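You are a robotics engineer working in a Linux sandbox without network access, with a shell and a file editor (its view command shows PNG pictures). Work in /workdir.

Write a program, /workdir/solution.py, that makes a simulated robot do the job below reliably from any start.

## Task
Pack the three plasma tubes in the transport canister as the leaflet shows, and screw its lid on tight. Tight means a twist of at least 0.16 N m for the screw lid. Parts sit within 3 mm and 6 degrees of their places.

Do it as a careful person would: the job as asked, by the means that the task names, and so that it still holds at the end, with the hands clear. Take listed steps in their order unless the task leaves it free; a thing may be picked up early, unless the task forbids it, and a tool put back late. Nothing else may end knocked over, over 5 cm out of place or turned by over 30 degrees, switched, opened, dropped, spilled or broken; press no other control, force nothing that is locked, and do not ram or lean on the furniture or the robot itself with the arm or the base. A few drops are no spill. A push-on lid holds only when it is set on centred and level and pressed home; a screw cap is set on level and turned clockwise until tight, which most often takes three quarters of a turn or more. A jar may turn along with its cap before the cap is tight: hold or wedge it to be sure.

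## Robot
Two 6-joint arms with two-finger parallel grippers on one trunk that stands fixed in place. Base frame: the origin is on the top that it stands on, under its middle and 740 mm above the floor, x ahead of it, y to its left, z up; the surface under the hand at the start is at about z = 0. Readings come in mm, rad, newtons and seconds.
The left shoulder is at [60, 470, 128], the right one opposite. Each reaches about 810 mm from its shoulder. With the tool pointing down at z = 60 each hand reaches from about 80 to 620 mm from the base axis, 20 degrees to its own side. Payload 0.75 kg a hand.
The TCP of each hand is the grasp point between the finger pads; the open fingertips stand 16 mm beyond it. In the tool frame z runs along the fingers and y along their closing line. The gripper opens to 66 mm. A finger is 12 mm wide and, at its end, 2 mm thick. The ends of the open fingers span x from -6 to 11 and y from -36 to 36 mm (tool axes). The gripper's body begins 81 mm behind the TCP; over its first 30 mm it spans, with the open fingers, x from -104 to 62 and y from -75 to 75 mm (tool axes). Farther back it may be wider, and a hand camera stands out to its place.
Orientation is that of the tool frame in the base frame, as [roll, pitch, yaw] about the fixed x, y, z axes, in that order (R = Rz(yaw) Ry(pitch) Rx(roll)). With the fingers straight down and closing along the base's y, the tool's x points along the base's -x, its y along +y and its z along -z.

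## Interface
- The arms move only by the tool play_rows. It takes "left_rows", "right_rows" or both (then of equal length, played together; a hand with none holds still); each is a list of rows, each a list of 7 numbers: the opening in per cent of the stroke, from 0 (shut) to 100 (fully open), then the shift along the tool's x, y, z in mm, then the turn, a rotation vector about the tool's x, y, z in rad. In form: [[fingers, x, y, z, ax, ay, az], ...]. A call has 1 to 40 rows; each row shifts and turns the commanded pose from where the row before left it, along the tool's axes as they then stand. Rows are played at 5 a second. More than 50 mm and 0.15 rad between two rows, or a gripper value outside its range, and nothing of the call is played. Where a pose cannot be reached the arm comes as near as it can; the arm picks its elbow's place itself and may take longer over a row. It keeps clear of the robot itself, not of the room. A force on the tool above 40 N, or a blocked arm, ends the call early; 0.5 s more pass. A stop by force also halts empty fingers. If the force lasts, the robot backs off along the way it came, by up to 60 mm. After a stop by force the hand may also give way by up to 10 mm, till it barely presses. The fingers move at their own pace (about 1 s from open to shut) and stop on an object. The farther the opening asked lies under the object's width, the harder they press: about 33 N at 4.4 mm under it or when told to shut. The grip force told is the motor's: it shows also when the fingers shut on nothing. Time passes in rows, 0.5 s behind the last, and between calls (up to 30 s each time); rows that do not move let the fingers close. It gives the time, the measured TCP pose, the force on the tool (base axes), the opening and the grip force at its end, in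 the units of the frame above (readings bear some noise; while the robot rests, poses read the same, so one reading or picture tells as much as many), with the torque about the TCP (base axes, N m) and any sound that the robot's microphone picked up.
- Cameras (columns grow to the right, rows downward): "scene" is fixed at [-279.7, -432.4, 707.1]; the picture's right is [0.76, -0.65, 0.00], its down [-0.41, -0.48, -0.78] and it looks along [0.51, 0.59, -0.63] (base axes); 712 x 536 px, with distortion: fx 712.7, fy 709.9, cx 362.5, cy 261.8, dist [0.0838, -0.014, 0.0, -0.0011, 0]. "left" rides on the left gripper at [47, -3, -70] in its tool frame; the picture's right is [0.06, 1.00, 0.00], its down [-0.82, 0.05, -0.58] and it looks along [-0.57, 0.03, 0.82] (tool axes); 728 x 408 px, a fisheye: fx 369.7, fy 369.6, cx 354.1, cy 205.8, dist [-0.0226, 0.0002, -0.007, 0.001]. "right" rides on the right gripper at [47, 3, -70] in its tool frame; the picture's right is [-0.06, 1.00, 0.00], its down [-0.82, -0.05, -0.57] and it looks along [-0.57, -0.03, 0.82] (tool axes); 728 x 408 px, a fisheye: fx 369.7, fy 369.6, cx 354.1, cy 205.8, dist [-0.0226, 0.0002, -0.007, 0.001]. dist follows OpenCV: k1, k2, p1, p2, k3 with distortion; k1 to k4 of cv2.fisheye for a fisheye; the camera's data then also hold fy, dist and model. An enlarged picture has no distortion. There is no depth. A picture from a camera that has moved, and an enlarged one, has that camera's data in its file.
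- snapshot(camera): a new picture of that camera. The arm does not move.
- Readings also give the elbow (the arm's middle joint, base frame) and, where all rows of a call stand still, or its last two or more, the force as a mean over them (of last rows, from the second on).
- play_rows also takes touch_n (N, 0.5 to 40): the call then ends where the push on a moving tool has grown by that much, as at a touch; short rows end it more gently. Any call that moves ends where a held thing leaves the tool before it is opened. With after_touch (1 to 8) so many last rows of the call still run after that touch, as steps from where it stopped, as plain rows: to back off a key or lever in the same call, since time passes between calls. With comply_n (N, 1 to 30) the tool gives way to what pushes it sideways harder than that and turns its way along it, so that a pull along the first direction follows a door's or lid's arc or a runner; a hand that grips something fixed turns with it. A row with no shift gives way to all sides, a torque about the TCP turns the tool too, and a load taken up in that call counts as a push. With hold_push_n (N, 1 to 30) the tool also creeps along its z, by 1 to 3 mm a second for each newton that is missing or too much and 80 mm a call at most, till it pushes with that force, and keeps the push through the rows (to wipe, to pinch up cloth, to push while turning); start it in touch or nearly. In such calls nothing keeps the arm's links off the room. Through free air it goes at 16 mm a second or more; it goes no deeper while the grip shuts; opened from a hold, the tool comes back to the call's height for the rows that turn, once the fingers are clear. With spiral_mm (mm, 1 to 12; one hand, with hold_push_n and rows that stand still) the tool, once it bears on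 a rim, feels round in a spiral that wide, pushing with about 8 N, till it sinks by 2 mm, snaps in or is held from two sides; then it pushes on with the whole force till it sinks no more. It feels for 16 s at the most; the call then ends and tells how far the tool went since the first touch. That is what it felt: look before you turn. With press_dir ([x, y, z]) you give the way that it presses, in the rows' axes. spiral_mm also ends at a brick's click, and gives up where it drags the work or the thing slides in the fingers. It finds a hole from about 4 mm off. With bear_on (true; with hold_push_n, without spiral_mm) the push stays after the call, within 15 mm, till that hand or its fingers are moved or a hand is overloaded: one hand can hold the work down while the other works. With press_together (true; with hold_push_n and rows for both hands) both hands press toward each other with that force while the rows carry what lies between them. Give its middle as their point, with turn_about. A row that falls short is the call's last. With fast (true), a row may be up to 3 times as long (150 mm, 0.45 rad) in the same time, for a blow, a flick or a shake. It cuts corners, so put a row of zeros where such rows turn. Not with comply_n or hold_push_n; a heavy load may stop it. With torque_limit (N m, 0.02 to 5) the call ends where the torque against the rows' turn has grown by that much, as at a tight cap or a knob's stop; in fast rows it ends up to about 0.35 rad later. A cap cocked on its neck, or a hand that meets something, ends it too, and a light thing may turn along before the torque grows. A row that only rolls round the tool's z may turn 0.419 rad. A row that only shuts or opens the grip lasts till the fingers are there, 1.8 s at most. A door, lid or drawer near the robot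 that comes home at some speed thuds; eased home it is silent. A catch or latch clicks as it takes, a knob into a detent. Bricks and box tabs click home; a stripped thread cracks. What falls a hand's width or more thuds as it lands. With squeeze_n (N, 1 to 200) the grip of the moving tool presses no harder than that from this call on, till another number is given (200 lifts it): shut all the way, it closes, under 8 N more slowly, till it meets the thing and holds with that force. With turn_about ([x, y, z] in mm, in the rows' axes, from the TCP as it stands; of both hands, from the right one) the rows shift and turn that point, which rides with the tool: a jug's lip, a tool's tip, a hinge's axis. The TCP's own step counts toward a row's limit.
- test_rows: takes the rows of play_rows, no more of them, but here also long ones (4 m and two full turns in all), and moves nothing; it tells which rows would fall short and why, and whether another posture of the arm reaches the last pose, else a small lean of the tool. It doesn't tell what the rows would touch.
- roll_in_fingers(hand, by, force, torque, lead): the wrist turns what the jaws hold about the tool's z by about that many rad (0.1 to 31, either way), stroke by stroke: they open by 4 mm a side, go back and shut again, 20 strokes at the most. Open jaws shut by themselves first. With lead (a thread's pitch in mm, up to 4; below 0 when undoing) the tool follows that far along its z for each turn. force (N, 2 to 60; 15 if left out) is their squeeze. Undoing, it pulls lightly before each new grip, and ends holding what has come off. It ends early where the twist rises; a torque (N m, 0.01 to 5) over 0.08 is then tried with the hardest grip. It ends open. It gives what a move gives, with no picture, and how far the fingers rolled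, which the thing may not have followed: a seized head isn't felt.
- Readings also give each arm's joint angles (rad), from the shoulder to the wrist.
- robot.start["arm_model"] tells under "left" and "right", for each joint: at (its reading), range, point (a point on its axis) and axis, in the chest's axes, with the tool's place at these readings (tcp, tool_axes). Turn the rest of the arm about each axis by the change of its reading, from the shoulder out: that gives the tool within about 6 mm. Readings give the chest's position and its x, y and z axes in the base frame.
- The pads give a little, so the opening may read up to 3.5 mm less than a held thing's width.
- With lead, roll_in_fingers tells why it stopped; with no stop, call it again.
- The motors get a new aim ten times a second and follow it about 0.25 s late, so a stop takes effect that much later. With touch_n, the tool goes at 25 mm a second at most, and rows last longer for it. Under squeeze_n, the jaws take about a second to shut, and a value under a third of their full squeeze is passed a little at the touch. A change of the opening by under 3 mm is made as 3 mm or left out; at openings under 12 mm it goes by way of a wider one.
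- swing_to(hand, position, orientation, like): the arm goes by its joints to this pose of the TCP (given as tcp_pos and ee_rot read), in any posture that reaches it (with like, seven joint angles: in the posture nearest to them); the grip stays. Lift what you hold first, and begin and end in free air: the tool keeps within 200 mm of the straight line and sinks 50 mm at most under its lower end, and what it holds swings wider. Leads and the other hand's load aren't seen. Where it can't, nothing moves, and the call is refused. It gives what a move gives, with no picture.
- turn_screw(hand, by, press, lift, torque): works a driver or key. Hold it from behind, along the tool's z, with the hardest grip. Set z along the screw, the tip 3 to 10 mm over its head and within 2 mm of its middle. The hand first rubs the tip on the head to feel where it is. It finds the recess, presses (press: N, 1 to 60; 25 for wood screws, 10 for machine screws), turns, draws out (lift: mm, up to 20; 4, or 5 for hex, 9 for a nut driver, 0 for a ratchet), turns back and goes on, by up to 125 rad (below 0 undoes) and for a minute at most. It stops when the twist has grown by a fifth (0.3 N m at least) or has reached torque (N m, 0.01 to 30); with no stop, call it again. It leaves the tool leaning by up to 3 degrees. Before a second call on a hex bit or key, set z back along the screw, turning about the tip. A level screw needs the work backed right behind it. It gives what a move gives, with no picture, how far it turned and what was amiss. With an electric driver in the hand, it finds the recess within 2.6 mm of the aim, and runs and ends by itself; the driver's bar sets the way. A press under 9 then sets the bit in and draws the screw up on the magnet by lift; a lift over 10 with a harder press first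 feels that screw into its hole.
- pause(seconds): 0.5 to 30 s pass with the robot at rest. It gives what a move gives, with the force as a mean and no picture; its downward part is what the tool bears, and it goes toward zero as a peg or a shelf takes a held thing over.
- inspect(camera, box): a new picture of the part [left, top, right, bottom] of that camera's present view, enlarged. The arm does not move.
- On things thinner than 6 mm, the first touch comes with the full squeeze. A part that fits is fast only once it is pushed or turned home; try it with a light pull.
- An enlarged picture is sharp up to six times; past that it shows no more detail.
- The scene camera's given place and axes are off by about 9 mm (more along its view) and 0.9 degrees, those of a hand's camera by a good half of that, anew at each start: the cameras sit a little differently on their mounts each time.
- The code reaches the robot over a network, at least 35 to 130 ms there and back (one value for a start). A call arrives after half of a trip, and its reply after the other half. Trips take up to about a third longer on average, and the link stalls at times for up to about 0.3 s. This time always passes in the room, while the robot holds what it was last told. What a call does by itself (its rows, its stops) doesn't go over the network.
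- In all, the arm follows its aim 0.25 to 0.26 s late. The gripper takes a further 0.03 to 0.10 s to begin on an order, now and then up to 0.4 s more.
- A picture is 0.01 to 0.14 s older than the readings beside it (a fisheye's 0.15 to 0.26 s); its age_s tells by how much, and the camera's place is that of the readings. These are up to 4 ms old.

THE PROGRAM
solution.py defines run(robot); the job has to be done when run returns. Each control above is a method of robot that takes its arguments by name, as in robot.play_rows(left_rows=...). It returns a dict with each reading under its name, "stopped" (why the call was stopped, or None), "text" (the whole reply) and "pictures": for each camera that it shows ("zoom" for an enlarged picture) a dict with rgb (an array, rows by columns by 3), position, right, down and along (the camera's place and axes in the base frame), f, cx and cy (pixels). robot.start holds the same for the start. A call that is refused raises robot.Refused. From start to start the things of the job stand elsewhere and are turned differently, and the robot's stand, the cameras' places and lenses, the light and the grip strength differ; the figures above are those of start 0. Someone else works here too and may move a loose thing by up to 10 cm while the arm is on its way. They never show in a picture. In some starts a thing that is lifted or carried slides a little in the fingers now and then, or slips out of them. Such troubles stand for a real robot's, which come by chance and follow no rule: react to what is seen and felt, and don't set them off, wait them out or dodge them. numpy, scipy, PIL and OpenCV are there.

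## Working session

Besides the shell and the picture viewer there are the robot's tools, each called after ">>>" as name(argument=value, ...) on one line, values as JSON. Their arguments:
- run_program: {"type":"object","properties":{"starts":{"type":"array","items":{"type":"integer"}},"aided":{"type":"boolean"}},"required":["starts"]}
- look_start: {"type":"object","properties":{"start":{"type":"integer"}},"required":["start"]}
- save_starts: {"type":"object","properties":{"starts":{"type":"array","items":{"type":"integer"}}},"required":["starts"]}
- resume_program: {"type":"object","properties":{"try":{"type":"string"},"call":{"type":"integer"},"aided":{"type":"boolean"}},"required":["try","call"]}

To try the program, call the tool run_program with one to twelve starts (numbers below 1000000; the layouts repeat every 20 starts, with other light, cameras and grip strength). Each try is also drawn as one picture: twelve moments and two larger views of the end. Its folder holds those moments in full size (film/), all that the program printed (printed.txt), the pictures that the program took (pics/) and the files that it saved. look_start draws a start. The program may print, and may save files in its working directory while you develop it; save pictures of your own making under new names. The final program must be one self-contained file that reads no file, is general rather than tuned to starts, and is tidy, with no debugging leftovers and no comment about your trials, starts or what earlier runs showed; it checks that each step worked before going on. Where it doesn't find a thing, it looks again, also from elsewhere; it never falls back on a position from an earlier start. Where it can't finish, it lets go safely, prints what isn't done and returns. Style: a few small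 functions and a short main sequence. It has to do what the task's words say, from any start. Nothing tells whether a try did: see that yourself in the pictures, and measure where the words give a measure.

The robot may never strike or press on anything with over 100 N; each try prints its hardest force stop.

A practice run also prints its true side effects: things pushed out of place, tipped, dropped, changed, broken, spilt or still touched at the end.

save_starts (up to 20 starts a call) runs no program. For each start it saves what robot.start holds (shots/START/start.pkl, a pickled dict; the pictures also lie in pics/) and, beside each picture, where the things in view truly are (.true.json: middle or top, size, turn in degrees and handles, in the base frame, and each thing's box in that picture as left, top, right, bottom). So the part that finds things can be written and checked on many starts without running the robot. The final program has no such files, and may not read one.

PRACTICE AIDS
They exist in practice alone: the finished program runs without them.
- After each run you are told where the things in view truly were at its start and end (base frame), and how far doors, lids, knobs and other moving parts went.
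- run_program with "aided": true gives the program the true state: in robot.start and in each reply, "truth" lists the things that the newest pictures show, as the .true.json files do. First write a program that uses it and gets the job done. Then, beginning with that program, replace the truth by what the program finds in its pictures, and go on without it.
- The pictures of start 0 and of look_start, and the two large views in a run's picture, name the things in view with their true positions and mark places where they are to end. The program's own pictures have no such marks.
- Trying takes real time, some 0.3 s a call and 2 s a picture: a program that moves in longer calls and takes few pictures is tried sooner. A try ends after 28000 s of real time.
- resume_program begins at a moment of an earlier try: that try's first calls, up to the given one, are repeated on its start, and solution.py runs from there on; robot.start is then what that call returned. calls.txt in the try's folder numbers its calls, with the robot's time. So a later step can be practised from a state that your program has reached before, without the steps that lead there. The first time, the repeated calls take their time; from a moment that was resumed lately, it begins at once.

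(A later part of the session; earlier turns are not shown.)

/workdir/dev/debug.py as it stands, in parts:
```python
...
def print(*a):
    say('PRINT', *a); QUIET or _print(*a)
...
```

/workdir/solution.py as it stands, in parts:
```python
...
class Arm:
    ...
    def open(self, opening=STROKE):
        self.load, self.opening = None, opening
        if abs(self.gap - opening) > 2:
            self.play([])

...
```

View /workdir/tmp/s.png

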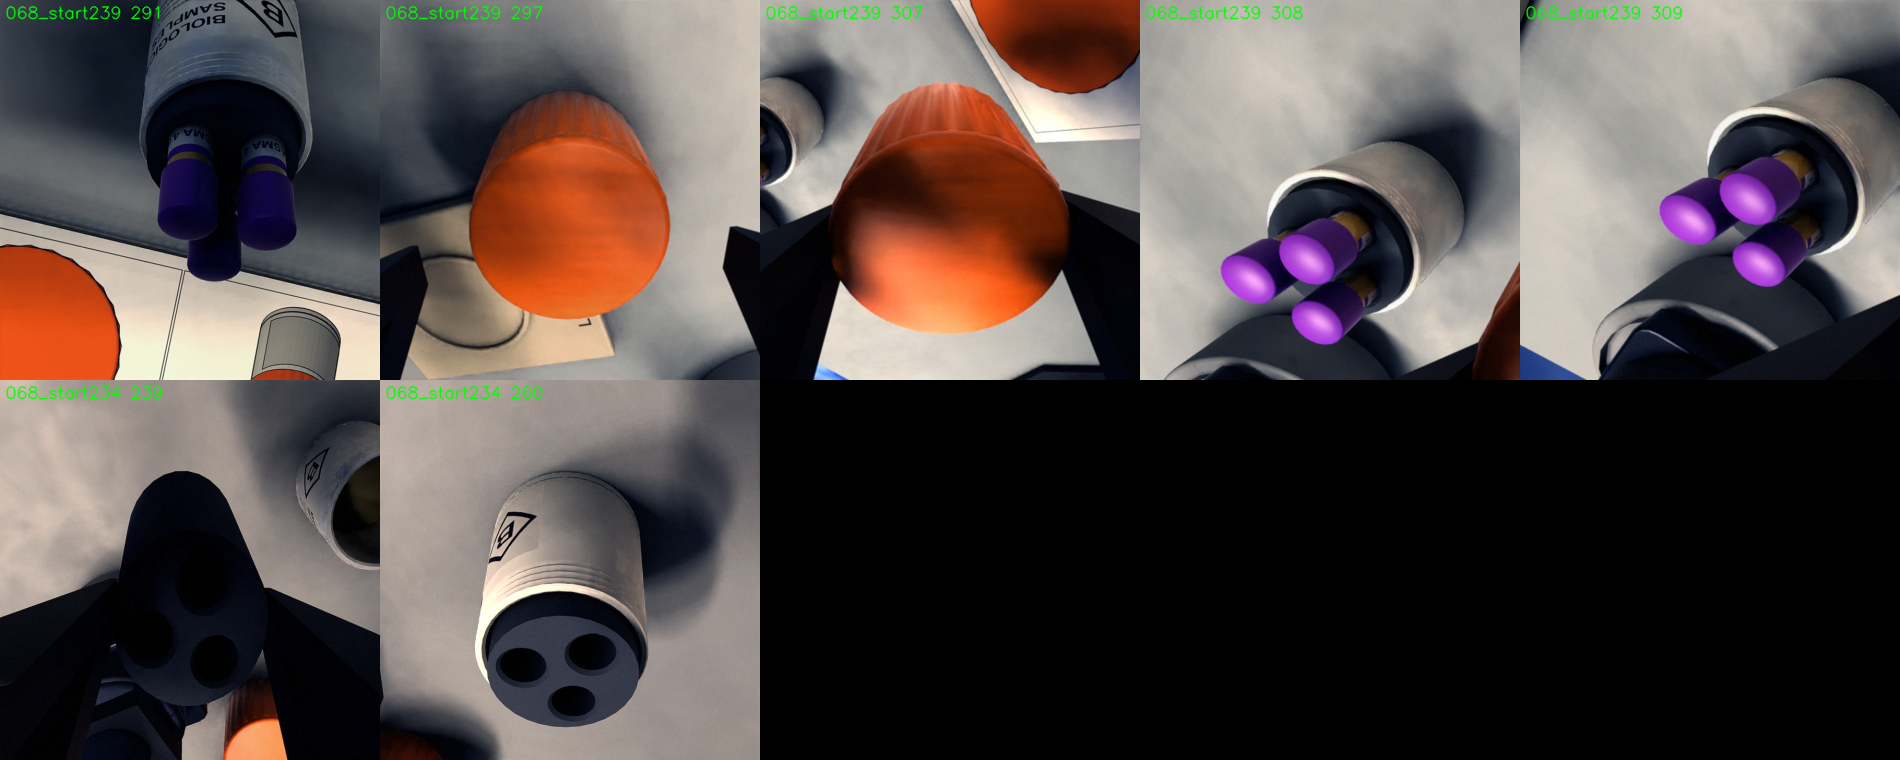

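```bash
cd /workdir; python3 -c "import ast;ast.parse(open('solution.py').read());print('parses')"; grep -nE "\bopen\(|imread|np\.load|pickle|truth|imwrite" solution.py; grep -nE "^(import|from) " solution.py; for d in runs/066_* runs/067_* runs/068_*; do [ -f $d/printed.txt ] && echo "$(basename $d): $(tr '\n' '|' < $d/printed.txt)"; done
```

```text
parses
755:    def open(self, opening=STROKE):
1059:        arm.open()
1199:    arm.open(thing.part.opening)
1221:    arm.open(part.opening)
1224:            arm.open(arm.gap - 4)
1226:            arm.open(part.opening)
1540:            arm.open()
1648:    arm.open()
1661:        arm.open()
1674:    holder.open()
1675:    twister.open()
1697:        holder.open()
1719:        arm.open()
6:import itertools
7:from collections import namedtuple
8:from contextlib import suppress
9:from functools import partial
11:import cv2
12:import numpy as np
13:from numpy.linalg import inv, norm
14:from scipy.optimize import least_squares
15:from scipy.spatial.transform import Rotation
066_start210: The lid has taken a twist of 0.42 N m.|The canister is packed and its lid is tight.|
066_start211: The lid has taken a twist of 0.52 N m.|The canister is packed and its lid is tight.|
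066_start212: The lid has taken a twist of 0.37 N m.|The canister is packed and its lid is tight.|
066_start213: The lid has taken a twist of 0.46 N m.|The canister is packed and its lid is tight.|
066_start214: the left arm was stopped; trying again|The lid has taken a twist of 0.37 N m.|The canister is packed and its lid is tight.|
066_start215: the lid lies differently; trying again|The lid has taken a twist of 0.36 N m.|The canister is packed and its lid is tight.|
066_start216: The lid has taken a twist of 0.37 N m.|The canister is packed and its lid is tight.|
066_start217: the left hand does not get to its place; trying again|The lid has taken a twist of 0.40 N m.|The canister is packed and its lid is tight.|
066_start218: the canister is not where it was; trying again|The lid has taken a twist of 0.41 N m.|The canister is packed and its lid is tight.|
066_start219: The lid has taken a twist of 0.39 N m.|The canister is packed and its lid is tight.|
067_start220: The lid has taken a twist of 0.47 N m.|The canister is packed and its lid is tight.|
067_start221: The lid has taken a twist of 0.37 N m.|The canister is packed and its lid is tight.|
067_start222: The lid has taken a twist of 0.43 N m.|The canister is packed and its lid is tight.|
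067_start223: The lid has taken a twist of 0.38 N m.|The canister is packed and its lid is tight.|
067_start224: the foam insert is not where it was; trying again|The lid has taken a twist of 0.38 N m.|The canister is packed and its lid is tight.|
067_start225: the tube caught on the way in; trying again|the lid is not where it was; trying again|The lid has taken a twist of 0.37 N m.|The canister is packed and its lid is tight.|
067_start226: the tube caught on the way in; trying again|The lid has taken a twist of 0.55 N m.|The canister is packed and its lid is tight.|
067_start227: The lid has taken a twist of 0.40 N m.|The canister is packed and its lid is tight.|
067_start228: The lid has taken a twist of 0.37 N m.|The canister is packed and its lid is tight.|
067_start229: the tube has left the fingers; looking in the canister|the tube is not in the canister; trying again|The lid has taken a twist of 0.60 N m.|The canister is packed and its lid is tight.|
068_start230: The lid has taken a twist of 0.43 N m.|The canister is packed and its lid is tight.|
068_start231: the canister is not where it was; trying again|The lid has taken a twist of 0.49 N m.|The canister is packed and its lid is tight.|
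068_start232: The lid has taken a twist of 0.41 N m.|The canister is packed and its lid is tight.|
068_start233: the canister is not where it was; trying again|The lid has taken a twist of 0.40 N m.|The canister is packed and its lid is tight.|
068_start234: the left arm was stopped; trying again|the foam insert is not in the canister; trying again|The lid has taken a twist of 0.59 N m.|The canister is packed and its lid is tight.|
068_start235: The lid has taken a twist of 0.48 N m.|The canister is packed and its lid is tight.|
068_start236: The lid has taken a twist of 0.73 N m.|The canister is packed and its lid is tight.|
068_start237: The lid has taken a twist of 0.39 N m.|The canister is packed and its lid is tight.|
068_start238: The lid has taken a twist of 0.38 N m.|The canister is packed and its lid is tight.|
068_start239: The lid has taken a twist of 0.46 N m.|The canister is packed and its lid is tight.|
```

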